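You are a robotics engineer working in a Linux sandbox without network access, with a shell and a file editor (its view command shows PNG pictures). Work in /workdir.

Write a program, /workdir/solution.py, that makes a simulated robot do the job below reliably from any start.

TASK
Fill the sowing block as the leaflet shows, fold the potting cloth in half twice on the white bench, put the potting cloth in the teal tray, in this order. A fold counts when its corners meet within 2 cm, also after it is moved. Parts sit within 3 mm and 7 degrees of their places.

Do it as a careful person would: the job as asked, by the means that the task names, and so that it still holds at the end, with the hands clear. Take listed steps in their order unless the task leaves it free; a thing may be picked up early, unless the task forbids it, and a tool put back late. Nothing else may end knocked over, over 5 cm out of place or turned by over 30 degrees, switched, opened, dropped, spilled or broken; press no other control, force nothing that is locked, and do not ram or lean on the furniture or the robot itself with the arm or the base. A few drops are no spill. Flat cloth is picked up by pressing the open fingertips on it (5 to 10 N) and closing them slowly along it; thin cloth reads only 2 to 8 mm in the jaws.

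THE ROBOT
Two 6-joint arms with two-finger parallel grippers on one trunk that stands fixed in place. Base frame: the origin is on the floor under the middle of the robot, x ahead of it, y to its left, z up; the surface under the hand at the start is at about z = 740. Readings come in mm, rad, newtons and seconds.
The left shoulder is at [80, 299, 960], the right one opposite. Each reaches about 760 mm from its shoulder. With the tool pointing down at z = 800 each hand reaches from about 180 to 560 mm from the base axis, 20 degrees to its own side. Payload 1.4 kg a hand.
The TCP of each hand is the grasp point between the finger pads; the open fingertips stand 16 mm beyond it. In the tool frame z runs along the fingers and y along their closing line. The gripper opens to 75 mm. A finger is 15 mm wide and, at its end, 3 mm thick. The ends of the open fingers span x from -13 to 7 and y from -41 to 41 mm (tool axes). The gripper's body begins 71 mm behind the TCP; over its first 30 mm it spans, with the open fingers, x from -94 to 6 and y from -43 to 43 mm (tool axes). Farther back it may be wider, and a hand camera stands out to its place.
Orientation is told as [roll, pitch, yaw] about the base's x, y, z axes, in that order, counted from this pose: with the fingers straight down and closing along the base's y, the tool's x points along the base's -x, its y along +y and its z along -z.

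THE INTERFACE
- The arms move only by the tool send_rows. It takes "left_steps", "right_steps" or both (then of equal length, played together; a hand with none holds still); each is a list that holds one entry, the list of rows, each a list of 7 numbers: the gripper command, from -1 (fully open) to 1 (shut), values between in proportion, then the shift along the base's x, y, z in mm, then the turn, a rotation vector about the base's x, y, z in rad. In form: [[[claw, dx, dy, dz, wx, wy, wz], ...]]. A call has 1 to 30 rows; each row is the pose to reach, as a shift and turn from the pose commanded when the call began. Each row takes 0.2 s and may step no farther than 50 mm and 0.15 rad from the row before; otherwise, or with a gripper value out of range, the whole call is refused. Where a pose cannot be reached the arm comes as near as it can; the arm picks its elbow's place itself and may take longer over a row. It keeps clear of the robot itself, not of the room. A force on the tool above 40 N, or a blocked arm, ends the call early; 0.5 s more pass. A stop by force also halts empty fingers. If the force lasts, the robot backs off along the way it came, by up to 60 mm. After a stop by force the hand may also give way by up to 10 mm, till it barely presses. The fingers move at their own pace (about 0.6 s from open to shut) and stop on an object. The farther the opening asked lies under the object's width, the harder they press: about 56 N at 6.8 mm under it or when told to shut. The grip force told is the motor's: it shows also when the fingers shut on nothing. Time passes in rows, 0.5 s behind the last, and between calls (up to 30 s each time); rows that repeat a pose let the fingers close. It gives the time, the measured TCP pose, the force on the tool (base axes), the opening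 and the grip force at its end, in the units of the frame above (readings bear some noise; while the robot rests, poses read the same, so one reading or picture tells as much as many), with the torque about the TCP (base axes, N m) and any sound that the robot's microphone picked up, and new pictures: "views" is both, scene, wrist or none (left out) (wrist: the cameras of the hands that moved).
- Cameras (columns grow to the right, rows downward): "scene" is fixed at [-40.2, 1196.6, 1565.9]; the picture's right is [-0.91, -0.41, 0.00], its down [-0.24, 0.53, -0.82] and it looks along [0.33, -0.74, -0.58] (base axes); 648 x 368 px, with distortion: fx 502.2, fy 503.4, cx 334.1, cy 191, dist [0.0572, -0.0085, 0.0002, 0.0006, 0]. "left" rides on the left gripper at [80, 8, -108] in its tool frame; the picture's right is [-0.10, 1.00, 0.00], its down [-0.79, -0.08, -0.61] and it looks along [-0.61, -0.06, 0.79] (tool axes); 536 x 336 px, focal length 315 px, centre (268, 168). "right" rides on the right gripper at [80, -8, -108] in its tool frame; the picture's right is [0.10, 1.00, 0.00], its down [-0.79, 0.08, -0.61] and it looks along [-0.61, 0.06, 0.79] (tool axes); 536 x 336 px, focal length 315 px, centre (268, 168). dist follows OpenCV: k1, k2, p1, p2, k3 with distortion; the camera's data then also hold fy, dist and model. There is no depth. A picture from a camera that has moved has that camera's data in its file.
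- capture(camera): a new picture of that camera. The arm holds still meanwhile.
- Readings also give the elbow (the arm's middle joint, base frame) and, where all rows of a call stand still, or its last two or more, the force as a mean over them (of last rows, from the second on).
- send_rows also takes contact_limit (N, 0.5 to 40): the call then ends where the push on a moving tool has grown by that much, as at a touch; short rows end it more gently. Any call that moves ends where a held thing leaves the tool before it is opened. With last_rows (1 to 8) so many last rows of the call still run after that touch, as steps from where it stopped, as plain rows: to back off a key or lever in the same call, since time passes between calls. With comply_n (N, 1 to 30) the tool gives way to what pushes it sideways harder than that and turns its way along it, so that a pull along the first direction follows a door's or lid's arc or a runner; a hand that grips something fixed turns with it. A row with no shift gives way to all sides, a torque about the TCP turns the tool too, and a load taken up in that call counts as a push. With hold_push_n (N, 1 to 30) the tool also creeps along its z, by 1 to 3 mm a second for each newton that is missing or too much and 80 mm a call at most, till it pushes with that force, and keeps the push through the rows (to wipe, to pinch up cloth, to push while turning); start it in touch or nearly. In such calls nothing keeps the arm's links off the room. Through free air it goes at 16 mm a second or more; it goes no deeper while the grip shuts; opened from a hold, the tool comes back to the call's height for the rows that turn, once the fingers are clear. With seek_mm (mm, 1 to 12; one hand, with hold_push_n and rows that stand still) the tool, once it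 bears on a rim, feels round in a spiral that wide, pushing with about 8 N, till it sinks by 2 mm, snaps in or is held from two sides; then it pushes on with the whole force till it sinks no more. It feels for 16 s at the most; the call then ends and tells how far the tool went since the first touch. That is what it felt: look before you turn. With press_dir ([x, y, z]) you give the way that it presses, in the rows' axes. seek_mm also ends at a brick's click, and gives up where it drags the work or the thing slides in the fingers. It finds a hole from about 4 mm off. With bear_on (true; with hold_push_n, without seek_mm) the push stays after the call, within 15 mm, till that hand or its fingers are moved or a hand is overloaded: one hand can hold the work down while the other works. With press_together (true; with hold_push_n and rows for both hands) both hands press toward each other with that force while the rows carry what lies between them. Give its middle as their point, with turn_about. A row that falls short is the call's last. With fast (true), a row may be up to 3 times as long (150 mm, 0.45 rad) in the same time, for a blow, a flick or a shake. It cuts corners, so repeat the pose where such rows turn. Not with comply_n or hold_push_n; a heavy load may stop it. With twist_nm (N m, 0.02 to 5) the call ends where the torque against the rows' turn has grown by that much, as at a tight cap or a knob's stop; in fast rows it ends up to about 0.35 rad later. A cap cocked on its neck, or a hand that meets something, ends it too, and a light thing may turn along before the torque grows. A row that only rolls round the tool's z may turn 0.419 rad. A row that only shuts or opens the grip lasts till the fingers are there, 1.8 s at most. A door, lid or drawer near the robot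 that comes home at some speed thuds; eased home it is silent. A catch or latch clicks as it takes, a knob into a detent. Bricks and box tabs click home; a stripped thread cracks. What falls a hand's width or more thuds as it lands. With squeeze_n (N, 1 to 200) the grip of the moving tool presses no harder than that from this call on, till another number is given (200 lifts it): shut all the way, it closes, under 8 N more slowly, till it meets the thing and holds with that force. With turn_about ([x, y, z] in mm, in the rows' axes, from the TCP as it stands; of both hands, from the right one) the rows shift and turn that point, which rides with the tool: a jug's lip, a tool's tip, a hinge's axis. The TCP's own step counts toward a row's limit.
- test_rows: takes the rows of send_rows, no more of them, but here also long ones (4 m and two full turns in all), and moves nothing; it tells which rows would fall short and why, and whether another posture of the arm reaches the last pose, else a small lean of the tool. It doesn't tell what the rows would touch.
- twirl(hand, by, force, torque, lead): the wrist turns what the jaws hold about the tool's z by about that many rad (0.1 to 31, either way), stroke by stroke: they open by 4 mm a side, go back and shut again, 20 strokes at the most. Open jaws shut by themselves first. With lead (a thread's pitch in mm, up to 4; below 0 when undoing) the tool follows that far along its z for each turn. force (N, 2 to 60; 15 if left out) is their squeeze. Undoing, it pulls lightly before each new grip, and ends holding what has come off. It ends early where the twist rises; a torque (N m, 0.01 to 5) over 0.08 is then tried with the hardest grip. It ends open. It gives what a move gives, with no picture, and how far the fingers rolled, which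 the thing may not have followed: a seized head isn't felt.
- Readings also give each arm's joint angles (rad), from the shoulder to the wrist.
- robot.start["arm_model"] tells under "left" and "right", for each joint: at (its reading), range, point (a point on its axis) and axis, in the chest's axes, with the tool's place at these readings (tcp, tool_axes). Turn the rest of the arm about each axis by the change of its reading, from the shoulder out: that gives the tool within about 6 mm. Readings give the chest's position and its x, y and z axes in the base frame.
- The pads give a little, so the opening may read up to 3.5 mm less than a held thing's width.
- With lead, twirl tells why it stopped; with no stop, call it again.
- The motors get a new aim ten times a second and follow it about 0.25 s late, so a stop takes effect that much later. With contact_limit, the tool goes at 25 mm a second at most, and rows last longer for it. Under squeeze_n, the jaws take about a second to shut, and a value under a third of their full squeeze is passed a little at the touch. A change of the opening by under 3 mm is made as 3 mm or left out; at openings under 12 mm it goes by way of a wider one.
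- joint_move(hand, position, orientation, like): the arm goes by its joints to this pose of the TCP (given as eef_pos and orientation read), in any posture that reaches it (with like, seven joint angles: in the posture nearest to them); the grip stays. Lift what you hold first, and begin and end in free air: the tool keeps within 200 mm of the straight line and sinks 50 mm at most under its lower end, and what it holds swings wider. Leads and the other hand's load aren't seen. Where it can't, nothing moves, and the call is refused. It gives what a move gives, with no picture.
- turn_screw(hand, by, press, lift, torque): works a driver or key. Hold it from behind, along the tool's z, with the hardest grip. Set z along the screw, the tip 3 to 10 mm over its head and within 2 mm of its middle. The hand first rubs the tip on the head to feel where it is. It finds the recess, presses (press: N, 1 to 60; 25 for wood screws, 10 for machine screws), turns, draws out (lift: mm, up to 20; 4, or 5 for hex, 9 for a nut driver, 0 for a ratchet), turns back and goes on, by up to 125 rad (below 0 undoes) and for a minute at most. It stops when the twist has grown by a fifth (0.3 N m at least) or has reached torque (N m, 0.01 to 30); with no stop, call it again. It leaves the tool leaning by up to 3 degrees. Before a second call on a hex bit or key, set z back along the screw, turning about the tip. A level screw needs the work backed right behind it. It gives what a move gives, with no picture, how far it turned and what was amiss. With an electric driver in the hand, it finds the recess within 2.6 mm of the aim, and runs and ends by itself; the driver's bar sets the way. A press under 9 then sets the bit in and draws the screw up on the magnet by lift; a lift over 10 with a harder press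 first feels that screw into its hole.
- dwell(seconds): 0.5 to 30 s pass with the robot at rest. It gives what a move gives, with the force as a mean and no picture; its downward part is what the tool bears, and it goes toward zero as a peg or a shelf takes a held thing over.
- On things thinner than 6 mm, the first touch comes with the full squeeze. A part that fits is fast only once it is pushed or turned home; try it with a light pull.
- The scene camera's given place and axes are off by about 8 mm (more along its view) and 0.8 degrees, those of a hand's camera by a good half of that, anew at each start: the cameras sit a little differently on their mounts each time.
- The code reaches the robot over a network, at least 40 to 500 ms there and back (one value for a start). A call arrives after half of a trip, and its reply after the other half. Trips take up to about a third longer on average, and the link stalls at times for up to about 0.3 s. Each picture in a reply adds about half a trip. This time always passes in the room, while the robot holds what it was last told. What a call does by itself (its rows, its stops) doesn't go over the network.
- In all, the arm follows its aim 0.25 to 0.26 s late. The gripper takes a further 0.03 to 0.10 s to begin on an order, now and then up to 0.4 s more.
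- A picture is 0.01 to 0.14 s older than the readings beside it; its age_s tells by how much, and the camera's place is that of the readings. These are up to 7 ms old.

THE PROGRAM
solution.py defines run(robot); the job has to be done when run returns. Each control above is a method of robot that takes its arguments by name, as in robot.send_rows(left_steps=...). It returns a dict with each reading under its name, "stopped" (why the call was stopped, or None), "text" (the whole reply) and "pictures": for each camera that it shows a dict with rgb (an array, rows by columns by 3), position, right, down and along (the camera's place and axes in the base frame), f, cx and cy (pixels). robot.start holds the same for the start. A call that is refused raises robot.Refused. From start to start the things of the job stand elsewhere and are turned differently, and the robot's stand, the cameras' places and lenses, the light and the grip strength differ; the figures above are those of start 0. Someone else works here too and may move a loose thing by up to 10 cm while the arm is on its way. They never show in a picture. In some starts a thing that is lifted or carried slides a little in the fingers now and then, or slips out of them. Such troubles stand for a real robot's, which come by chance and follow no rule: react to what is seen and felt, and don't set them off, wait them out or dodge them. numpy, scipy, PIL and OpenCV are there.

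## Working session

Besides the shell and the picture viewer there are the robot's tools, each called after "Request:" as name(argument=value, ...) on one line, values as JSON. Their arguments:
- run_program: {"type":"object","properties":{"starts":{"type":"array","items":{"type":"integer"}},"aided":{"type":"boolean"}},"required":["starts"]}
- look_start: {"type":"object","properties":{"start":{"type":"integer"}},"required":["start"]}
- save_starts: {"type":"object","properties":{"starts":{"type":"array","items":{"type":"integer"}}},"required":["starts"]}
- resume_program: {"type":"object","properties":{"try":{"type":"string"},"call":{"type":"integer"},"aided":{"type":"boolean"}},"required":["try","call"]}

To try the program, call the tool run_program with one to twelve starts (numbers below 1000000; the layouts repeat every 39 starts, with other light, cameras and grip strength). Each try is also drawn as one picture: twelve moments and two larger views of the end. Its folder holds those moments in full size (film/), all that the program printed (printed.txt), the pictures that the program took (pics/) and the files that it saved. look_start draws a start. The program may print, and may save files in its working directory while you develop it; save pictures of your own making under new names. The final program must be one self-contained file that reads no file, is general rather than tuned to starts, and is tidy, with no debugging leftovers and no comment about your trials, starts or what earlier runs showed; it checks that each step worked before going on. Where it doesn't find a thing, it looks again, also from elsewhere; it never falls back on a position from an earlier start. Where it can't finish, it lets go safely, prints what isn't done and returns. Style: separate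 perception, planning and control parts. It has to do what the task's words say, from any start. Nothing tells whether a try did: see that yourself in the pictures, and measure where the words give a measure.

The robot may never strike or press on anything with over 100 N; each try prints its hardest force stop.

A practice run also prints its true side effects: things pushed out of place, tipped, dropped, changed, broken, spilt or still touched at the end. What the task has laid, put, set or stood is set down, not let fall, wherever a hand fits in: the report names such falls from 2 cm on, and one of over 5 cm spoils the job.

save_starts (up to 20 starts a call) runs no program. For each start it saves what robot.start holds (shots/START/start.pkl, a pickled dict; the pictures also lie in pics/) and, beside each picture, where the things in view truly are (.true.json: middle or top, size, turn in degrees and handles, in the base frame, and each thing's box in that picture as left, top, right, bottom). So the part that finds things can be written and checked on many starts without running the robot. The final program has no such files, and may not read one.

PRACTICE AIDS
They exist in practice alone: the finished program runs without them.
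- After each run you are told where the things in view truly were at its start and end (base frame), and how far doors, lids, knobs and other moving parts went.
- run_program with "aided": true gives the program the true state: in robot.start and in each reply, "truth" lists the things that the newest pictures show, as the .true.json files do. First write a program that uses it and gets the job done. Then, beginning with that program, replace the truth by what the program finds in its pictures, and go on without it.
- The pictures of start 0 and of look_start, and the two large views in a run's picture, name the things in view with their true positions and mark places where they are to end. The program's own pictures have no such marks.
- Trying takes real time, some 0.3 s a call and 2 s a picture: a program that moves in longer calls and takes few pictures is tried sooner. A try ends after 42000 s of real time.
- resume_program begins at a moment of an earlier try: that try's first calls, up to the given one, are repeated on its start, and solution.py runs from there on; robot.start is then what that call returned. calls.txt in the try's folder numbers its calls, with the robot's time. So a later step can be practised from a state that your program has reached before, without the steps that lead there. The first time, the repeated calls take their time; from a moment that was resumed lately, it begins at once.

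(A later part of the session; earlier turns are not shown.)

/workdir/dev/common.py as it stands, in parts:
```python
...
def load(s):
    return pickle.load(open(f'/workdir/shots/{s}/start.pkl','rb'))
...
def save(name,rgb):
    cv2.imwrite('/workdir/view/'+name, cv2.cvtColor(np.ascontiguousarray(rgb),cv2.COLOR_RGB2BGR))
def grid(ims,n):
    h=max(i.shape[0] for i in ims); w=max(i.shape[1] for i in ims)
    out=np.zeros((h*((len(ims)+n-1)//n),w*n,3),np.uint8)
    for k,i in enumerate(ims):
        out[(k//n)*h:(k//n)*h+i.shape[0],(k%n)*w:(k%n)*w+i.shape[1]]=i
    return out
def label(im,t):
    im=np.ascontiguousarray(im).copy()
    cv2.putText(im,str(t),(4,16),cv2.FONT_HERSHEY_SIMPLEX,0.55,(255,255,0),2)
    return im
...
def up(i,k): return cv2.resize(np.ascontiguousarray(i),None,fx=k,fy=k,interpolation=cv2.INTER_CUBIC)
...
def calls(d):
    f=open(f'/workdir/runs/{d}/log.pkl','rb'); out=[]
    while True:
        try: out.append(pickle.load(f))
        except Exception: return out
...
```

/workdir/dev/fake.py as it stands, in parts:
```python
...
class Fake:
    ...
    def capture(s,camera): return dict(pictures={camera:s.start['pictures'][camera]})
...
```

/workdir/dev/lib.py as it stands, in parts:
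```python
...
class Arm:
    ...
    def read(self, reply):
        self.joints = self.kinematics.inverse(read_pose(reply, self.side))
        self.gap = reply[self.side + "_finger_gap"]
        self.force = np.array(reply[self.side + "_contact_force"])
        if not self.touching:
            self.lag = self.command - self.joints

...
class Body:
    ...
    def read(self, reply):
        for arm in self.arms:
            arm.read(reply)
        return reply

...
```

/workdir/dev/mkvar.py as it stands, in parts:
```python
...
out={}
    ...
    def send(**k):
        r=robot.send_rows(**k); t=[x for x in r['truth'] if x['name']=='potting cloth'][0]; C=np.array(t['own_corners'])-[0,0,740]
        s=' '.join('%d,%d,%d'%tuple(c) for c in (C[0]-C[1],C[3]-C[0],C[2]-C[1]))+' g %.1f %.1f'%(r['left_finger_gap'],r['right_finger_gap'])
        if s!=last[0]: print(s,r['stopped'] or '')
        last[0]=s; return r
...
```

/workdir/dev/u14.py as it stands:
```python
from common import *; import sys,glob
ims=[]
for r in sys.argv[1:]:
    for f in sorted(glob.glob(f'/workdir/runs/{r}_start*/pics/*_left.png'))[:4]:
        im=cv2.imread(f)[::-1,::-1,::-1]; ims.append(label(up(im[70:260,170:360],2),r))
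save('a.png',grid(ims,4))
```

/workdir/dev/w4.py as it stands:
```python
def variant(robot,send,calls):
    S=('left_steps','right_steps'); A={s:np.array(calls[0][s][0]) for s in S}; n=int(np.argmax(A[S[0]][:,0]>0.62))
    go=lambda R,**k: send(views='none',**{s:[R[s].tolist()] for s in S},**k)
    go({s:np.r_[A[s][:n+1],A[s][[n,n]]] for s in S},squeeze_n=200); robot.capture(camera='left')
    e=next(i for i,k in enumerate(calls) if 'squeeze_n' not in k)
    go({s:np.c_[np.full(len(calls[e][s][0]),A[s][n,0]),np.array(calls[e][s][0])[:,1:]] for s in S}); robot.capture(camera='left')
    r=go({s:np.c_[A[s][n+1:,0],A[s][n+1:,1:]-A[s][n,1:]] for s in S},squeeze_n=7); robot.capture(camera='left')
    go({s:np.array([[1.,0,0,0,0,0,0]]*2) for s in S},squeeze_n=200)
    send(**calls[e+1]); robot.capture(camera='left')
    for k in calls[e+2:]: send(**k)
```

View /workdir/view/a.png

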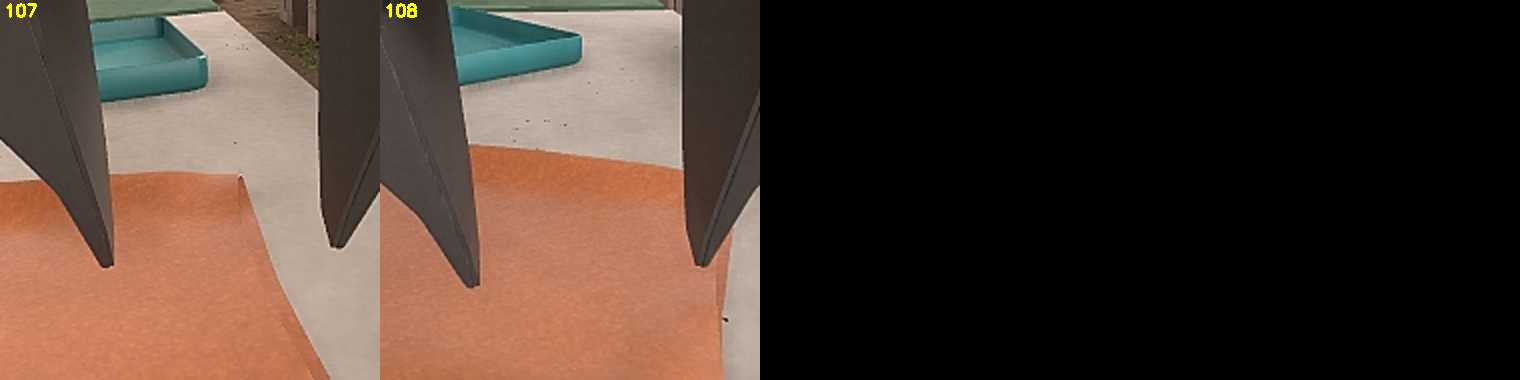

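```bash
cd /workdir/dev; python3 - <<'E'
s=open('mkvar.py').read().split('\n')
i=next(k for k,l in enumerate(s) if l.startswith('    out[round'))
s[i]="    t=float(next(l for l in open(f'/workdir/runs/{run}/calls.txt') if l.split()[0]==str(first)).split()[1]); out[t]=[(n,k) for n,k,r in L[first+1:last+1] if n=='send_rows']; print(run,first,t,list(out[t][0][1]))"
open('mkvar.py','w').write('\n'.join(s))
E
python3 mkvar.py w4.py 105_20:189 105_0:188
```

```text
105_start20 189 346.9 ['views', 'left_steps', 'right_steps', 'squeeze_n']
105_start0 188 357.0 ['views', 'left_steps', 'right_steps', 'squeeze_n']
```

Request:
resume_program(try="105_start20", call=189, aided=true)

```text
start 20: the program ran to its end; ended at 372 s after 17 calls; force stops 0; side effects: potting cloth is still touched; picture: runs/109_start20/film.png
truly, at the start (base frame, mm): sowing block middle [619.0, 312.0, 754.0], turned -78.0 degrees; red seed tube middle [405.0, 271.0, 769.0], turned 20.0 degrees; yellow seed tube middle [355.0, 178.0, 769.0], turned -127.0 degrees; blue seed tube middle [467.0, 542.0, 769.0], turned 150.0 degrees; green seed tube middle [284.0, 150.0, 769.0], turned -169.0 degrees; purple seed tube middle [311.0, 413.0, 769.0], turned 33.0 degrees; soil tamper middle [463.0, 188.0, 775.0], turned 32.0 degrees; dust blower middle [315.0, 355.0, 782.0], turned 109.0 degrees; leaf brush middle [493.0, 387.0, 781.0], turned 30.0 degrees; dropper bottle middle [475.0, 254.0, 780.0], turned -88.0 degrees; seedling dibber middle [342.0, 236.0, 784.0], turned -52.0 degrees; potting cloth middle [497.0, -42.0, 741.0], its own corners [[312.0, 116.0, 742.0], [331.0, -207.0, 741.0], [673.0, -193.0, 741.0], [654.0, 130.0, 741.0]], 100% lying open; white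 bench top [598.0, 0.0, 740.0], turned -90.0 degrees; teal tray top [443.0, -328.0, 744.0], turned -88.0 degrees; teal tray middle [443.0, -328.0, 752.0], turned -88.0 degrees
truly, at the end (base frame, mm): sowing block middle [619.0, 312.0, 754.0], turned -78.0 degrees; red seed tube middle [405.0, 271.0, 769.0], turned 20.0 degrees; yellow seed tube middle [355.0, 178.0, 769.0], turned -127.0 degrees; blue seed tube middle [467.0, 542.0, 769.0], turned 150.0 degrees; green seed tube middle [283.0, 152.0, 769.0], turned -170.0 degrees; purple seed tube middle [311.0, 413.0, 769.0], turned 33.0 degrees; soil tamper middle [463.0, 188.0, 775.0], turned 32.0 degrees; dust blower middle [315.0, 355.0, 782.0], turned 109.0 degrees; leaf brush middle [493.0, 387.0, 781.0], turned 30.0 degrees; dropper bottle middle [475.0, 254.0, 780.0], turned -88.0 degrees; seedling dibber middle [342.0, 236.0, 784.0], turned -52.0 degrees; potting cloth middle [415.0, -8.0, 745.0], its own corners [[462.0, 85.0, 742.0], [478.0, 81.0, 740.0], [466.0, 97.0, 741.0], [472.0, 78.0, 754.0]], 27% lying open; white bench top [598.0, 0.0, 740.0], turned -90.0 degrees; teal tray top [443.0, -328.0, 744.0], turned -88.0 degrees; teal tray middle [443.0, -328.0, 752.0], turned -88.0 degrees; sowing leaflet middle [832.0, 300.0, 873.0], turned -90.0 degrees
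-289,15,1 -1,-3,11 4,3,2 g 12.0 13.2 
-290,13,4 -2,-2,12 4,2,2 g 12.0 13.2 
-277,8,7 -1,-1,6 -8,18,0 g 5.3 13.2 
-274,6,8 -1,-1,6 -8,18,0 g 3.9 8.4 
-268,12,19 -1,-2,6 -8,18,0 g 3.9 8.7 
-220,-1,128 0,-2,6 -8,17,0 g 3.9 8.7 
-128,-3,106 0,-2,6 -8,17,0 g 3.9 8.7 
-83,-7,63 2,-2,5 -8,17,0 g 3.9 8.7 
-45,-3,13 2,-2,5 -10,18,0 g 3.9 8.7 
-51,-3,26 3,-10,5 -10,17,0 g 29.7 29.7 
-13,2,10 5,-7,8 -12,16,0 g 29.7 29.7 
-16,4,2 10,-7,12 -12,16,1 g 30.0 29.7
```

Request:
resume_program(try="105_start0", call=188, aided=true)

```text
start 0: the program ran to its end; ended at 383 s after 17 calls; force stops 0; side effects: potting cloth is still touched; picture: runs/110_start0/film.png
truly, at the start (base frame, mm): sowing block middle [530.0, 283.0, 754.0], turned -99.0 degrees; red seed tube middle [191.0, 462.0, 769.0], turned -167.0 degrees; yellow seed tube middle [397.0, 317.0, 769.0], turned -154.0 degrees; blue seed tube middle [355.0, 449.0, 769.0], turned -170.0 degrees; green seed tube middle [283.0, 448.0, 769.0], turned 57.0 degrees; purple seed tube middle [215.0, 168.0, 769.0], turned -139.0 degrees; soil tamper middle [362.0, 390.0, 775.0], turned -76.0 degrees; dust blower middle [307.0, 318.0, 782.0], turned -17.0 degrees; leaf brush middle [243.0, 263.0, 781.0], turned 118.0 degrees; dropper bottle middle [183.0, 348.0, 780.0], turned -24.0 degrees; seedling dibber middle [330.0, 560.0, 784.0], turned -169.0 degrees; potting cloth middle [420.0, -24.0, 741.0], its own corners [[226.0, 123.0, 742.0], [262.0, -198.0, 741.0], [603.0, -166.0, 741.0], [563.0, 148.0, 756.0]], 100% lying open; white bench top [498.0, 0.0, 740.0], turned -90.0 degrees
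truly, at the end (base frame, mm): sowing block middle [530.0, 283.0, 754.0], turned -99.0 degrees; red seed tube middle [191.0, 462.0, 769.0], turned -167.0 degrees; yellow seed tube middle [397.0, 317.0, 769.0], turned -154.0 degrees; blue seed tube middle [355.0, 449.0, 769.0], turned -170.0 degrees; green seed tube middle [283.0, 448.0, 769.0], turned 57.0 degrees; purple seed tube middle [215.0, 168.0, 769.0], turned -139.0 degrees; soil tamper middle [362.0, 390.0, 775.0], turned -76.0 degrees; dust blower middle [307.0, 318.0, 782.0], turned -17.0 degrees; leaf brush middle [243.0, 263.0, 781.0], turned 118.0 degrees; dropper bottle middle [183.0, 348.0, 780.0], turned -24.0 degrees; seedling dibber middle [330.0, 560.0, 784.0], turned -169.0 degrees; potting cloth middle [379.0, -111.0, 745.0], its own corners [[439.0, -25.0, 742.0], [454.0, -33.0, 740.0], [450.0, -26.0, 741.0], [448.0, -27.0, 741.0]], 27% lying open; teal tray top [461.0, -373.0, 744.0], turned -58.0 degrees; teal tray middle [461.0, -373.0, 752.0], turned -58.0 degrees; potted blunt-leaved haworthia middle [778.0, -340.0, 778.0], turned -95.0 degrees; potted olive haworthia middle [763.0, -435.0, 787.0], turned -88.0 degrees
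-286,6,0 -1,1,3 1,4,1 g 12.5 12.7 
-288,5,0 -1,1,4 1,4,1 g 11.0 12.5 
-280,-2,3 -1,1,5 -3,7,1 g 5.8 12.2 
-280,-2,3 -1,1,5 -3,7,1 g 3.7 4.3 
-266,3,15 -1,1,5 -3,8,1 g 3.7 4.2 
-213,-12,124 0,0,5 -4,7,1 g 3.7 4.1 
-121,-16,101 1,1,5 -4,7,1 g 3.7 4.1 
-84,-8,60 1,0,4 -4,7,1 g 3.7 4.1 
-49,-2,10 1,1,5 -3,8,1 g 3.7 4.2 
-55,0,22 3,-2,4 -4,7,1 g 29.6 30.4 
-14,7,6 8,0,0 -4,8,3 g 29.6 30.4 
-15,8,2 9,-2,-1 -4,7,1 g 29.6 30.5
```

```bash
cd /workdir/dev; cat ../runs/109_start20/printed.txt; echo; cat ../runs/110_start0/printed.txt | cut -c1-140; python3 u14.py 109 110
```

```text
-289,15,1 -1,-3,11 4,3,2 g 12.0 13.2 
-290,13,4 -2,-2,12 4,2,2 g 12.0 13.2 
-277,8,7 -1,-1,6 -8,18,0 g 5.3 13.2 
-274,6,8 -1,-1,6 -8,18,0 g 3.9 8.4 
-268,12,19 -1,-2,6 -8,18,0 g 3.9 8.7 
-220,-1,128 0,-2,6 -8,17,0 g 3.9 8.7 
-128,-3,106 0,-2,6 -8,17,0 g 3.9 8.7 
-83,-7,63 2,-2,5 -8,17,0 g 3.9 8.7 
-45,-3,13 2,-2,5 -10,18,0 g 3.9 8.7 
-51,-3,26 3,-10,5 -10,17,0 g 29.7 29.7 
-13,2,10 5,-7,8 -12,16,0 g 29.7 29.7 
-16,4,2 10,-7,12 -12,16,1 g 30.0 29.7 

-286,6,0 -1,1,3 1,4,1 g 12.5 12.7 
-288,5,0 -1,1,4 1,4,1 g 11.0 12.5 
-280,-2,3 -1,1,5 -3,7,1 g 5.8 12.2 
-280,-2,3 -1,1,5 -3,7,1 g 3.7 4.3 
-266,3,15 -1,1,5 -3,8,1 g 3.7 4.2 
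-213,-12,124 0,0,5 -4,7,1 g 3.7 4.1 
-121,-16,101 1,1,5 -4,7,1 g 3.7 4.1 
-84,-8,60 1,0,4 -4,7,1 g 3.7 4.1 
-49,-2,10 1,1,5 -3,8,1 g 3.7 4.2 
-55,0,22 3,-2,4 -4,7,1 g 29.6 30.4 
-14,7,6 8,0,0 -4,8,3 g 29.6 30.4 
-15,8,2 9,-2,-1 -4,7,1 g 29.6 30.5 
```

View /workdir/view/a.png

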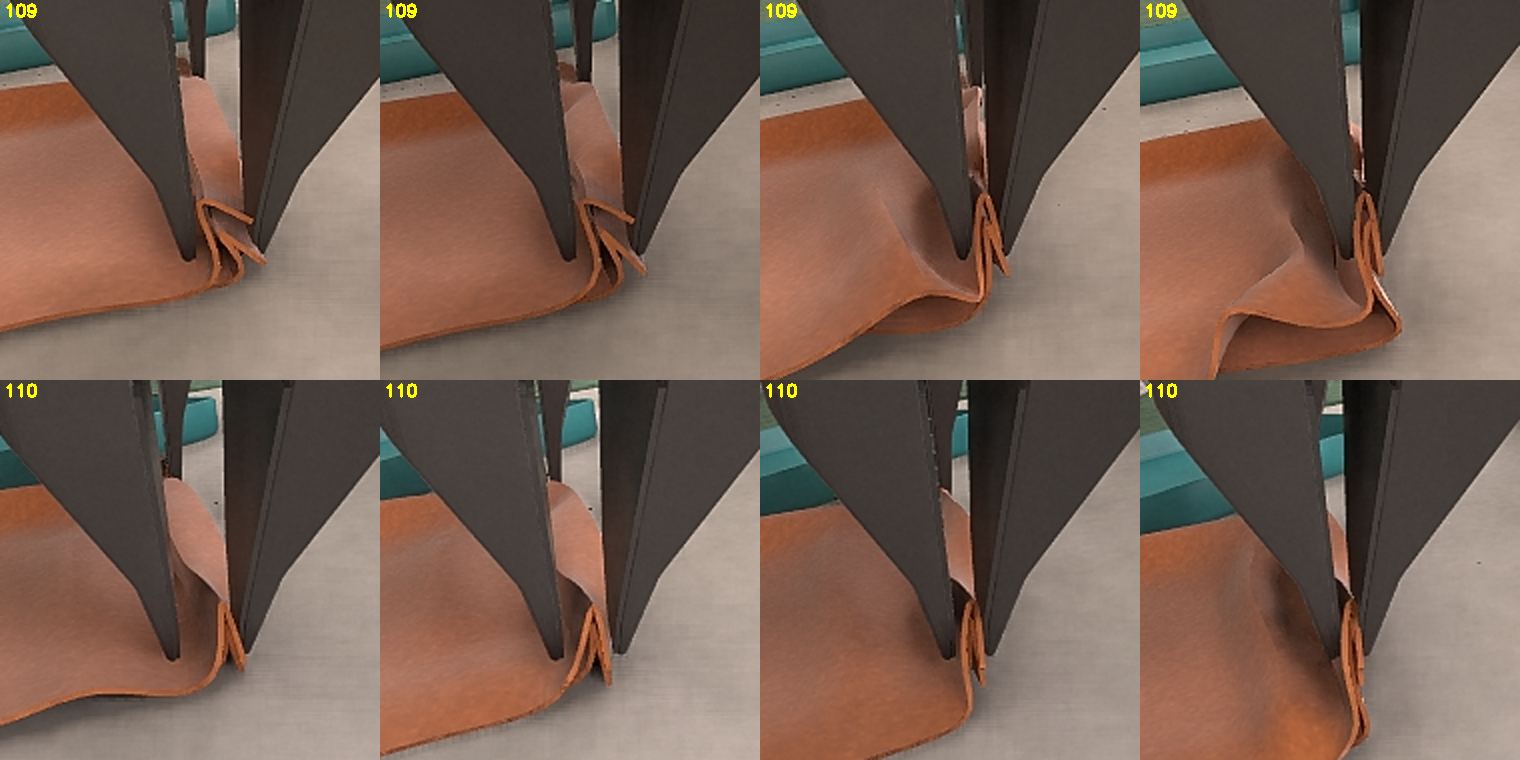

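```bash
cd /workdir/dev; python3 - <<'E'
from common import *; import glob,json
ims=[]
for r in ('109','110'):
    fs=sorted(glob.glob(f'/workdir/runs/{r}_start*/pics/*_left.png'))[:4]
    for k,f in enumerate(fs):
        j=json.load(open(f[:-3]+'json')); p=np.array(j['position']); R=np.array([j['right'],j['down'],j['along']]).T
        Rc=np.array([[-0.10,1,0],[-0.79,-0.08,-0.61],[-0.61,-0.06,0.79]]).T; T=R@np.linalg.inv(Rc); print(r,k,np.round(p+T@(np.array([0,0,16])-[80,8,-108]),1))
        if k in(1,2): ims.append(label(up(cv2.imread(f)[::-1,::-1,::-1][60:300,0:380],2),r))
save('a.png',grid(ims,2))
E
```

```text
109 0 [373.7  67.4 739.5]
109 1 [371.1  63.1 744. ]
109 2 [380.5  60.7 746.4]
109 3 [398.5  63.6 758.6]
110 0 [355.2 -67.9 746.8]
110 1 [351.3 -72.1 752.6]
110 2 [359.1 -75.5 756.3]
110 3 [384.  -71.2 767.7]
```

View /workdir/view/a.png

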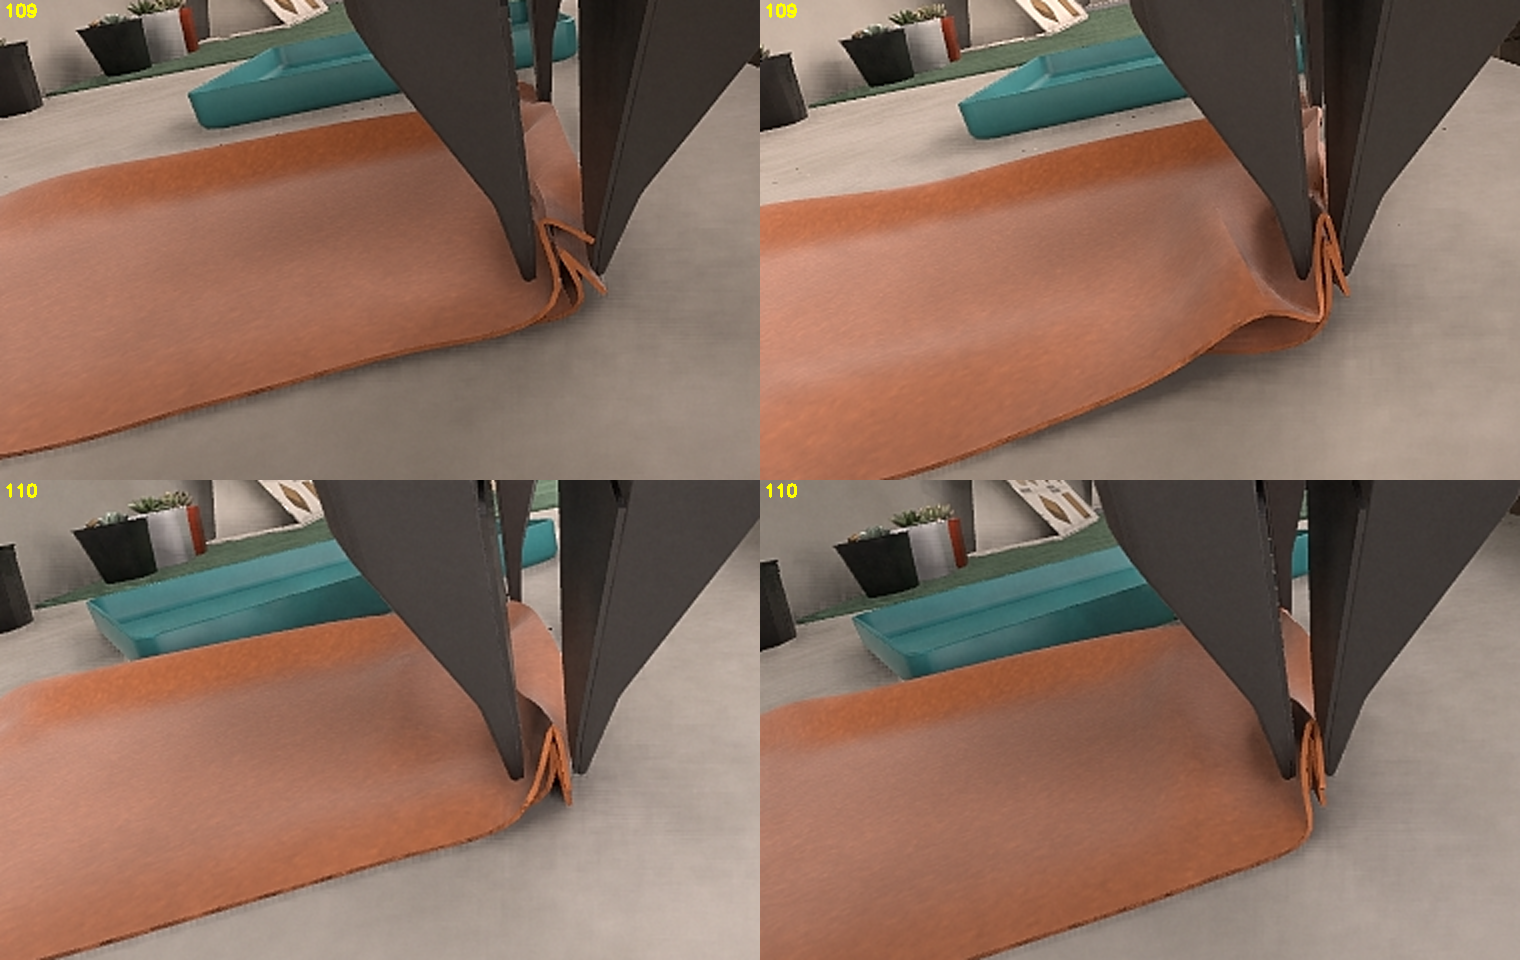

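```bash
cd /workdir/dev; cat > w5.py <<'E'
def variant(robot,send,calls):
    S=('left_steps','right_steps'); A={s:np.array(calls[0][s][0]) for s in S}; n=int(np.argmax(A[S[0]][:,0]>0.75))
    go=lambda R,**k: send(views='none',**{s:[R[s].tolist()] for s in S},**k)
    still=lambda g,m=1,**k: go({s:np.array([[1-2*g/75,0,0,0,0,0,0]]*m) for s in S},**k)
    for s in S: A[s][n,0]=1-2*6.5/75
    go({s:np.r_[A[s][:n+1],A[s][[n,n,n]]] for s in S},squeeze_n=20); robot.capture(camera='left')
    still(12,2)
    e=next(i for i,k in enumerate(calls) if 'squeeze_n' not in k)
    go({s:np.c_[np.full(len(calls[e][s][0])+2,1-24/75),np.array(calls[e][s][0]+calls[e][s][0][-1:]*2)[:,1:]] for s in S}); robot.capture(camera='left')
    still(0,4,squeeze_n=7); robot.capture(camera='left')
    still(0,2,squeeze_n=200)
    send(**calls[e+1]); robot.capture(camera='left')
    for k in calls[e+2:]: send(**k)
E
python3 mkvar.py w5.py 105_20:189 105_0:188
```

```text
105_start20 189 346.9 ['views', 'left_steps', 'right_steps', 'squeeze_n']
105_start0 188 357.0 ['views', 'left_steps', 'right_steps', 'squeeze_n']
```

Request:
resume_program(try="105_start20", call=189, aided=true)

```text
start 20: the program ran to its end; ended at 373 s after 18 calls; force stops 0; side effects: potting cloth is still touched; picture: runs/111_start20/film.png
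truly, at the start (base frame, mm): sowing block middle [619.0, 312.0, 754.0], turned -78.0 degrees; red seed tube middle [405.0, 271.0, 769.0], turned 20.0 degrees; yellow seed tube middle [355.0, 178.0, 769.0], turned -127.0 degrees; blue seed tube middle [467.0, 542.0, 769.0], turned 150.0 degrees; green seed tube middle [284.0, 150.0, 769.0], turned -169.0 degrees; purple seed tube middle [311.0, 413.0, 769.0], turned 33.0 degrees; soil tamper middle [463.0, 188.0, 775.0], turned 32.0 degrees; dust blower middle [315.0, 355.0, 782.0], turned 109.0 degrees; leaf brush middle [493.0, 387.0, 781.0], turned 30.0 degrees; dropper bottle middle [475.0, 254.0, 780.0], turned -88.0 degrees; seedling dibber middle [342.0, 236.0, 784.0], turned -52.0 degrees; potting cloth middle [497.0, -42.0, 741.0], its own corners [[312.0, 116.0, 742.0], [331.0, -207.0, 741.0], [673.0, -193.0, 741.0], [654.0, 130.0, 741.0]], 100% lying open; white bench top [598.0, 0.0, 740.0], turned -90.0 degrees; teal tray top [443.0, -328.0, 744.0], turned -88.0 degrees; teal tray middle [443.0, -328.0, 752.0], turned -88.0 degrees
truly, at the end (base frame, mm): sowing block middle [619.0, 312.0, 754.0], turned -78.0 degrees; red seed tube middle [405.0, 271.0, 769.0], turned 20.0 degrees; yellow seed tube middle [355.0, 178.0, 769.0], turned -127.0 degrees; blue seed tube middle [467.0, 542.0, 769.0], turned 150.0 degrees; green seed tube middle [283.0, 152.0, 769.0], turned -170.0 degrees; purple seed tube middle [311.0, 413.0, 769.0], turned 33.0 degrees; soil tamper middle [463.0, 188.0, 775.0], turned 32.0 degrees; dust blower middle [315.0, 355.0, 782.0], turned 109.0 degrees; leaf brush middle [493.0, 387.0, 781.0], turned 30.0 degrees; dropper bottle middle [475.0, 254.0, 780.0], turned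 -88.0 degrees; seedling dibber middle [342.0, 236.0, 784.0], turned -52.0 degrees; potting cloth middle [393.0, 1.0, 745.0], its own corners [[458.0, 86.0, 741.0], [468.0, 73.0, 741.0], [453.0, 95.0, 740.0], [468.0, 80.0, 755.0]], 27% lying open; white bench top [598.0, 0.0, 740.0], turned -90.0 degrees; teal tray top [443.0, -328.0, 744.0], turned -88.0 degrees; teal tray middle [443.0, -328.0, 752.0], turned -88.0 degrees; sowing leaflet middle [832.0, 300.0, 873.0], turned -90.0 degrees
-290,13,1 -1,-5,13 4,3,2 g 12.3 12.6 
-287,7,0 -1,-2,14 4,2,2 g 11.5 11.8 
-287,9,2 -2,-2,14 4,3,2 g 11.2 12.0 
-286,10,2 -2,-2,14 4,2,2 g 11.2 6.7 
-279,5,4 -1,0,10 -14,21,0 g 3.9 4.5 
-266,8,18 -1,0,10 -13,21,0 g 3.9 4.5 
-219,2,127 0,-1,11 -15,21,0 g 3.9 4.5 
-126,0,105 1,0,10 -15,20,0 g 3.9 4.2 
-81,-3,62 3,0,10 -15,21,0 g 3.9 4.2 
-41,0,11 5,1,9 -15,22,0 g 3.9 4.5 
-54,0,24 2,-12,9 -16,23,0 g 30.2 30.0 
-8,12,9 7,-7,9 -16,23,0 g 30.2 30.0 
-10,13,0 10,-6,14 -15,22,-1 g 30.2 29.7
```

Request:
resume_program(try="105_start0", call=188, aided=true)

```text
start 0: the program ran to its end; ended at 385 s after 18 calls; force stops 0; side effects: potting cloth is still touched; picture: runs/112_start0/film.png
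truly, at the start (base frame, mm): sowing block middle [530.0, 283.0, 754.0], turned -99.0 degrees; red seed tube middle [191.0, 462.0, 769.0], turned -167.0 degrees; yellow seed tube middle [397.0, 317.0, 769.0], turned -154.0 degrees; blue seed tube middle [355.0, 449.0, 769.0], turned -170.0 degrees; green seed tube middle [283.0, 448.0, 769.0], turned 57.0 degrees; purple seed tube middle [215.0, 168.0, 769.0], turned -139.0 degrees; soil tamper middle [362.0, 390.0, 775.0], turned -76.0 degrees; dust blower middle [307.0, 318.0, 782.0], turned -17.0 degrees; leaf brush middle [243.0, 263.0, 781.0], turned 118.0 degrees; dropper bottle middle [183.0, 348.0, 780.0], turned -24.0 degrees; seedling dibber middle [330.0, 560.0, 784.0], turned -169.0 degrees; potting cloth middle [420.0, -24.0, 741.0], its own corners [[226.0, 123.0, 742.0], [262.0, -198.0, 741.0], [603.0, -166.0, 741.0], [563.0, 148.0, 756.0]], 100% lying open; white bench top [498.0, 0.0, 740.0], turned -90.0 degrees
truly, at the end (base frame, mm): sowing block middle [530.0, 283.0, 754.0], turned -99.0 degrees; red seed tube middle [191.0, 462.0, 769.0], turned -167.0 degrees; yellow seed tube middle [397.0, 317.0, 769.0], turned -154.0 degrees; blue seed tube middle [355.0, 449.0, 769.0], turned -170.0 degrees; green seed tube middle [283.0, 448.0, 769.0], turned 57.0 degrees; purple seed tube middle [215.0, 168.0, 769.0], turned -139.0 degrees; soil tamper middle [362.0, 390.0, 775.0], turned -76.0 degrees; dust blower middle [307.0, 318.0, 782.0], turned -17.0 degrees; leaf brush middle [243.0, 263.0, 781.0], turned 118.0 degrees; dropper bottle middle [183.0, 348.0, 780.0], turned -24.0 degrees; seedling dibber middle [330.0, 560.0, 784.0], turned -169.0 degrees; potting cloth middle [394.0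, -127.0, 746.0], its own corners [[457.0, -36.0, 761.0], [457.0, -66.0, 741.0], [443.0, -43.0, 740.0], [484.0, -44.0, 757.0]], 30% lying open; teal tray top [461.0, -373.0, 744.0], turned -58.0 degrees; teal tray middle [461.0, -373.0, 752.0], turned -58.0 degrees; potted blunt-leaved haworthia middle [778.0, -340.0, 778.0], turned -95.0 degrees; potted olive haworthia middle [763.0, -435.0, 787.0], turned -88.0 degrees
-279,-3,1 0,2,5 -13,21,0 g 6.7 5.8 stopped in row 12 (right hand): the held thing left the tool; the commanded pose is now the measured one
-283,0,0 1,0,6 -13,21,0 g 11.7 11.7 
-264,-13,30 0,-5,5 -13,21,0 g 11.8 11.8 
-257,-13,32 -2,-6,5 -13,22,0 g 4.9 4.0 
-257,-14,31 -2,-6,5 -13,22,0 g 3.6 3.2 
-228,-12,51 -2,-6,5 -13,22,0 g 3.6 3.2 
-189,10,162 0,-7,5 -13,22,0 g 3.5 3.1 
-98,0,140 1,-7,6 -13,22,0 g 3.5 3.1 
-60,6,98 2,-6,6 -13,22,0 g 3.4 3.0 
-23,10,44 3,-6,6 -13,22,0 g 3.5 3.0 
8,23,18 14,2,-2 -13,22,0 g 30.1 29.7 
7,26,18 19,-3,-1 -13,22,0 g 30.1 29.7 
0,30,20 27,-8,-4 -14,23,-1 g 30.0 29.8
```

```bash
cd /workdir/dev; cat ../runs/111_start20/printed.txt; echo; cat ../runs/112_start0/printed.txt | cut -c1-140; python3 u14.py 111 112
```

```text
-290,13,1 -1,-5,13 4,3,2 g 12.3 12.6 
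-287,7,0 -1,-2,14 4,2,2 g 11.5 11.8 
-287,9,2 -2,-2,14 4,3,2 g 11.2 12.0 
-286,10,2 -2,-2,14 4,2,2 g 11.2 6.7 
-279,5,4 -1,0,10 -14,21,0 g 3.9 4.5 
-266,8,18 -1,0,10 -13,21,0 g 3.9 4.5 
-219,2,127 0,-1,11 -15,21,0 g 3.9 4.5 
-126,0,105 1,0,10 -15,20,0 g 3.9 4.2 
-81,-3,62 3,0,10 -15,21,0 g 3.9 4.2 
-41,0,11 5,1,9 -15,22,0 g 3.9 4.5 
-54,0,24 2,-12,9 -16,23,0 g 30.2 30.0 
-8,12,9 7,-7,9 -16,23,0 g 30.2 30.0 
-10,13,0 10,-6,14 -15,22,-1 g 30.2 29.7 

-279,-3,1 0,2,5 -13,21,0 g 6.7 5.8 stopped in row 12 (right hand): the held thing left the tool; the commanded pose is now the measured one
-283,0,0 1,0,6 -13,21,0 g 11.7 11.7 
-264,-13,30 0,-5,5 -13,21,0 g 11.8 11.8 
-257,-13,32 -2,-6,5 -13,22,0 g 4.9 4.0 
-257,-14,31 -2,-6,5 -13,22,0 g 3.6 3.2 
-228,-12,51 -2,-6,5 -13,22,0 g 3.6 3.2 
-189,10,162 0,-7,5 -13,22,0 g 3.5 3.1 
-98,0,140 1,-7,6 -13,22,0 g 3.5 3.1 
-60,6,98 2,-6,6 -13,22,0 g 3.4 3.0 
-23,10,44 3,-6,6 -13,22,0 g 3.5 3.0 
8,23,18 14,2,-2 -13,22,0 g 30.1 29.7 
7,26,18 19,-3,-1 -13,22,0 g 30.1 29.7 
0,30,20 27,-8,-4 -14,23,-1 g 30.0 29.8 
```

View /workdir/view/a.png

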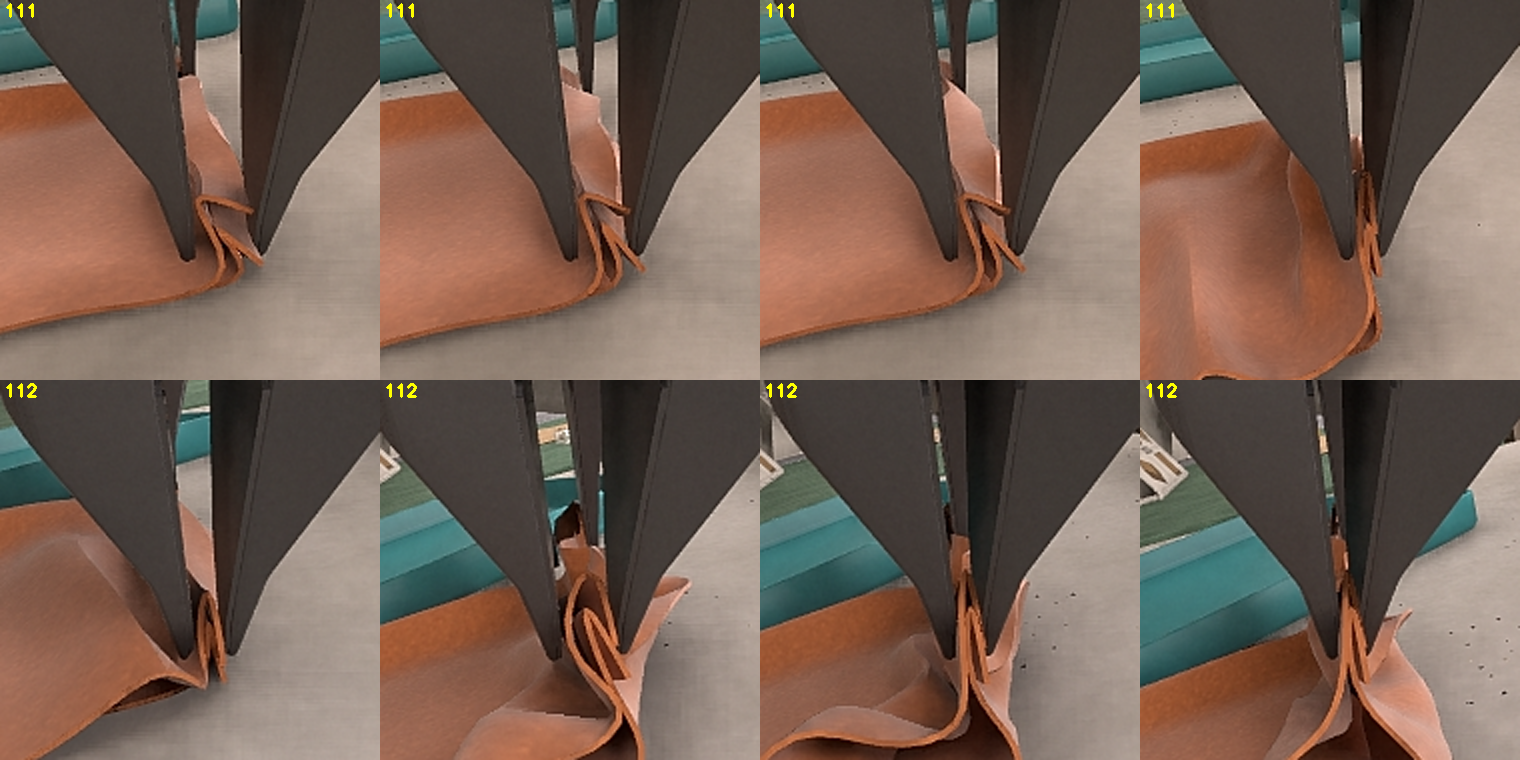

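```bash
cd /workdir/dev; grep -h "SHOT press" ../runs/105_start{9,7}/log.txt | cut -c1-30; cat > w6.py <<'E'
def variant(robot,send,calls):
    S=('left_steps','right_steps'); A={s:np.array(calls[0][s][0]) for s in S}
    go=lambda R,**k: send(views='none',**{s:[R[s].tolist()] for s in S},**k)
    for n in range(8):
        go({s:np.r_[A[s][n,0],A[s][n,1:]-(A[s][n-1,1:] if n else 0)][None] for s in S},squeeze_n=200); robot.capture(camera='left')
E
sed -i 's/\[:4\]:/[:int(os.environ.get("N",4))]:/; s/import sys,glob/import sys,glob,os/' u14.py
n=$(grep -h "SHOT press" ../runs/105_start9/log.txt | head -1 | sed 's/\[//; s/ .*//'); python3 mkvar.py w6.py 105_20:189 105_9:$n
```

```text
[115 225s] SHOT press 113 346,
[123 261s] SHOT press 121 346,
105_start20 189 346.9 ['views', 'left_steps', 'right_steps', 'squeeze_n']
105_start9 115 225.5 ['views', 'left_steps', 'right_steps', 'squeeze_n']
```

Request:
resume_program(try="105_start20", call=189, aided=true)

```text
start 20: the program ran to its end; ended at 358 s after 17 calls; force stops 0; side effects: potting cloth is still touched; picture: runs/113_start20/film.png
truly, at the start (base frame, mm): sowing block middle [619.0, 312.0, 754.0], turned -78.0 degrees; red seed tube middle [405.0, 271.0, 769.0], turned 20.0 degrees; yellow seed tube middle [355.0, 178.0, 769.0], turned -127.0 degrees; blue seed tube middle [467.0, 542.0, 769.0], turned 150.0 degrees; green seed tube middle [284.0, 150.0, 769.0], turned -169.0 degrees; purple seed tube middle [311.0, 413.0, 769.0], turned 33.0 degrees; soil tamper middle [463.0, 188.0, 775.0], turned 32.0 degrees; dust blower middle [315.0, 355.0, 782.0], turned 109.0 degrees; leaf brush middle [493.0, 387.0, 781.0], turned 30.0 degrees; dropper bottle middle [475.0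, 254.0, 780.0], turned -88.0 degrees; seedling dibber middle [342.0, 236.0, 784.0], turned -52.0 degrees; potting cloth middle [497.0, -42.0, 741.0], its own corners [[312.0, 116.0, 742.0], [331.0, -207.0, 741.0], [673.0, -193.0, 741.0], [654.0, 130.0, 741.0]], 100% lying open; white bench top [598.0, 0.0, 740.0], turned -90.0 degrees; teal tray top [443.0, -328.0, 744.0], turned -88.0 degrees; teal tray middle [443.0, -328.0, 752.0], turned -88.0 degrees
truly, at the end (base frame, mm): sowing block middle [619.0, 312.0, 754.0], turned -78.0 degrees; red seed tube middle [405.0, 271.0, 769.0], turned 20.0 degrees; yellow seed tube middle [355.0, 178.0, 769.0], turned -127.0 degrees; blue seed tube middle [467.0, 542.0, 769.0], turned 150.0 degrees; green seed tube middle [283.0, 152.0, 769.0], turned -170.0 degrees; purple seed tube middle [311.0, 413.0, 769.0], turned 33.0 degrees; soil tamper middle [463.0, 188.0, 775.0], turned 32.0 degrees; dust blower middle [315.0, 355.0, 782.0], turned 109.0 degrees; leaf brush middle [493.0, 387.0, 781.0], turned 30.0 degrees; dropper bottle middle [475.0, 254.0, 780.0], turned -88.0 degrees; seedling dibber middle [342.0, 236.0, 784.0], turned -52.0 degrees; potting cloth middle [502.0, -10.0, 743.0], its own corners [[374.0, 77.0, 742.0], [659.0, 62.0, 741.0], [663.0, 65.0, 743.0], [374.0, 74.0, 747.0]], 48% lying open; white bench top [598.0, 0.0, 740.0], turned -90.0 degrees; teal tray middle [443.0, -328.0, 752.0], turned -88.0 degrees
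-312,14,0 3,-2,4 4,2,2 g 42.0 39.8 
-310,14,0 -1,-3,9 4,2,2 g 37.0 35.8 
-304,13,0 -2,-2,9 4,3,2 g 32.2 31.6 
-300,13,0 -2,-3,10 4,2,2 g 27.7 27.7 
-295,13,0 -3,-3,10 4,2,2 g 23.5 23.5 
-290,13,0 -3,-2,10 5,2,2 g 19.3 20.2 
-288,15,0 -1,-2,10 4,3,2 g 15.4 16.8 
-285,15,1 1,-3,5 4,3,2 g 11.2 13.4
```

Request:
resume_program(try="105_start9", call=115, aided=true)

```text
start 9: the program ran to its end; ended at 238 s after 17 calls; force stops 0; side effects: potting cloth is still touched; picture: runs/114_start9/film.png
truly, at the start (base frame, mm): sowing block middle [547.0, 344.0, 754.0], turned -95.0 degrees; red seed tube middle [270.0, 399.0, 769.0], turned 59.0 degrees; yellow seed tube middle [400.0, 237.0, 769.0], turned -167.0 degrees; blue seed tube middle [370.0, 554.0, 769.0], turned 72.0 degrees; green seed tube middle [442.0, 418.0, 769.0], turned 109.0 degrees; purple seed tube middle [268.0, 345.0, 769.0], turned 173.0 degrees; soil tamper middle [294.0, 558.0, 775.0], turned 22.0 degrees; dust blower middle [334.0, 437.0, 782.0], turned -42.0 degrees; leaf brush middle [276.0, 454.0, 781.0], turned 166.0 degrees; dropper bottle middle [314.0, 255.0, 780.0], turned -116.0 degrees; seedling dibber middle [226.0, 280.0, 784.0], turned 82.0 degrees; potting cloth middle [415.0, 16.0, 741.0], its own corners [[238.0, 183.0, 742.0], [241.0, -141.0, 741.0], [584.0, -144.0, 741.0], [581.0, 180.0, 741.0]], 100% lying open; white bench top [498.0, 50.0, 740.0], turned -90.0 degrees; teal tray top [490.0, -358.0, 744.0], turned -101.0 degrees
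truly, at the end (base frame, mm): sowing block middle [547.0, 344.0, 754.0], turned -95.0 degrees; red seed tube middle [270.0, 399.0, 769.0], turned 59.0 degrees; yellow seed tube middle [400.0, 237.0, 769.0], turned -167.0 degrees; blue seed tube middle [370.0, 554.0, 769.0], turned 72.0 degrees; green seed tube middle [442.0, 418.0, 769.0], turned 109.0 degrees; purple seed tube middle [268.0, 345.0, 769.0], turned 173.0 degrees; soil tamper middle [294.0, 558.0, 775.0], turned 22.0 degrees; dust blower middle [334.0, 437.0, 782.0], turned -42.0 degrees; leaf brush middle [276.0, 454.0, 781.0], turned 166.0 degrees; dropper bottle middle [314.0, 255.0, 780.0], turned -116.0 degrees; seedling dibber middle [226.0, 280.0, 784.0], turned 82.0 degrees; potting cloth middle [499.0, -62.0, 743.0], its own corners [[378.0, 35.0, 741.0], [664.0, -5.0, 741.0], [667.0, -3.0, 743.0], [378.0, 32.0, 744.0]], 49% lying open; white bench top [498.0, 50.0, 740.0], turned -90.0 degrees; teal tray middle [490.0, -358.0, 752.0], turned -101.0 degrees
-317,48,0 2,-5,2 4,2,2 g 42.8 39.6 
-311,47,0 -1,-5,2 4,2,2 g 37.8 35.4 
-307,45,0 0,-4,2 4,2,2 g 33.8 31.3 
-302,44,0 -1,-4,2 4,2,2 g 29.5 27.1 
-296,43,0 -1,-4,2 4,2,2 g 24.4 23.2 
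-293,43,0 -1,-4,3 3,2,2 g 20.6 19.2 
-289,42,0 -1,-3,3 4,2,2 g 17.6 15.3 
-286,40,0 0,-3,3 3,2,2 g 11.8 12.6
```

```bash
cd /workdir/dev; paste ../runs/113_start20/printed.txt ../runs/114_start9/printed.txt | cut -c1-140; N=8 python3 u14.py 113 114
```

```text
-312,14,0 3,-2,4 4,2,2 g 42.0 39.8 	-317,48,0 2,-5,2 4,2,2 g 42.8 39.6 
-310,14,0 -1,-3,9 4,2,2 g 37.0 35.8 	-311,47,0 -1,-5,2 4,2,2 g 37.8 35.4 
-304,13,0 -2,-2,9 4,3,2 g 32.2 31.6 	-307,45,0 0,-4,2 4,2,2 g 33.8 31.3 
-300,13,0 -2,-3,10 4,2,2 g 27.7 27.7 	-302,44,0 -1,-4,2 4,2,2 g 29.5 27.1 
-295,13,0 -3,-3,10 4,2,2 g 23.5 23.5 	-296,43,0 -1,-4,2 4,2,2 g 24.4 23.2 
-290,13,0 -3,-2,10 5,2,2 g 19.3 20.2 	-293,43,0 -1,-4,3 3,2,2 g 20.6 19.2 
-288,15,0 -1,-2,10 4,3,2 g 15.4 16.8 	-289,42,0 -1,-3,3 4,2,2 g 17.6 15.3 
-285,15,1 1,-3,5 4,3,2 g 11.2 13.4 	-286,40,0 0,-3,3 3,2,2 g 11.8 12.6 
```

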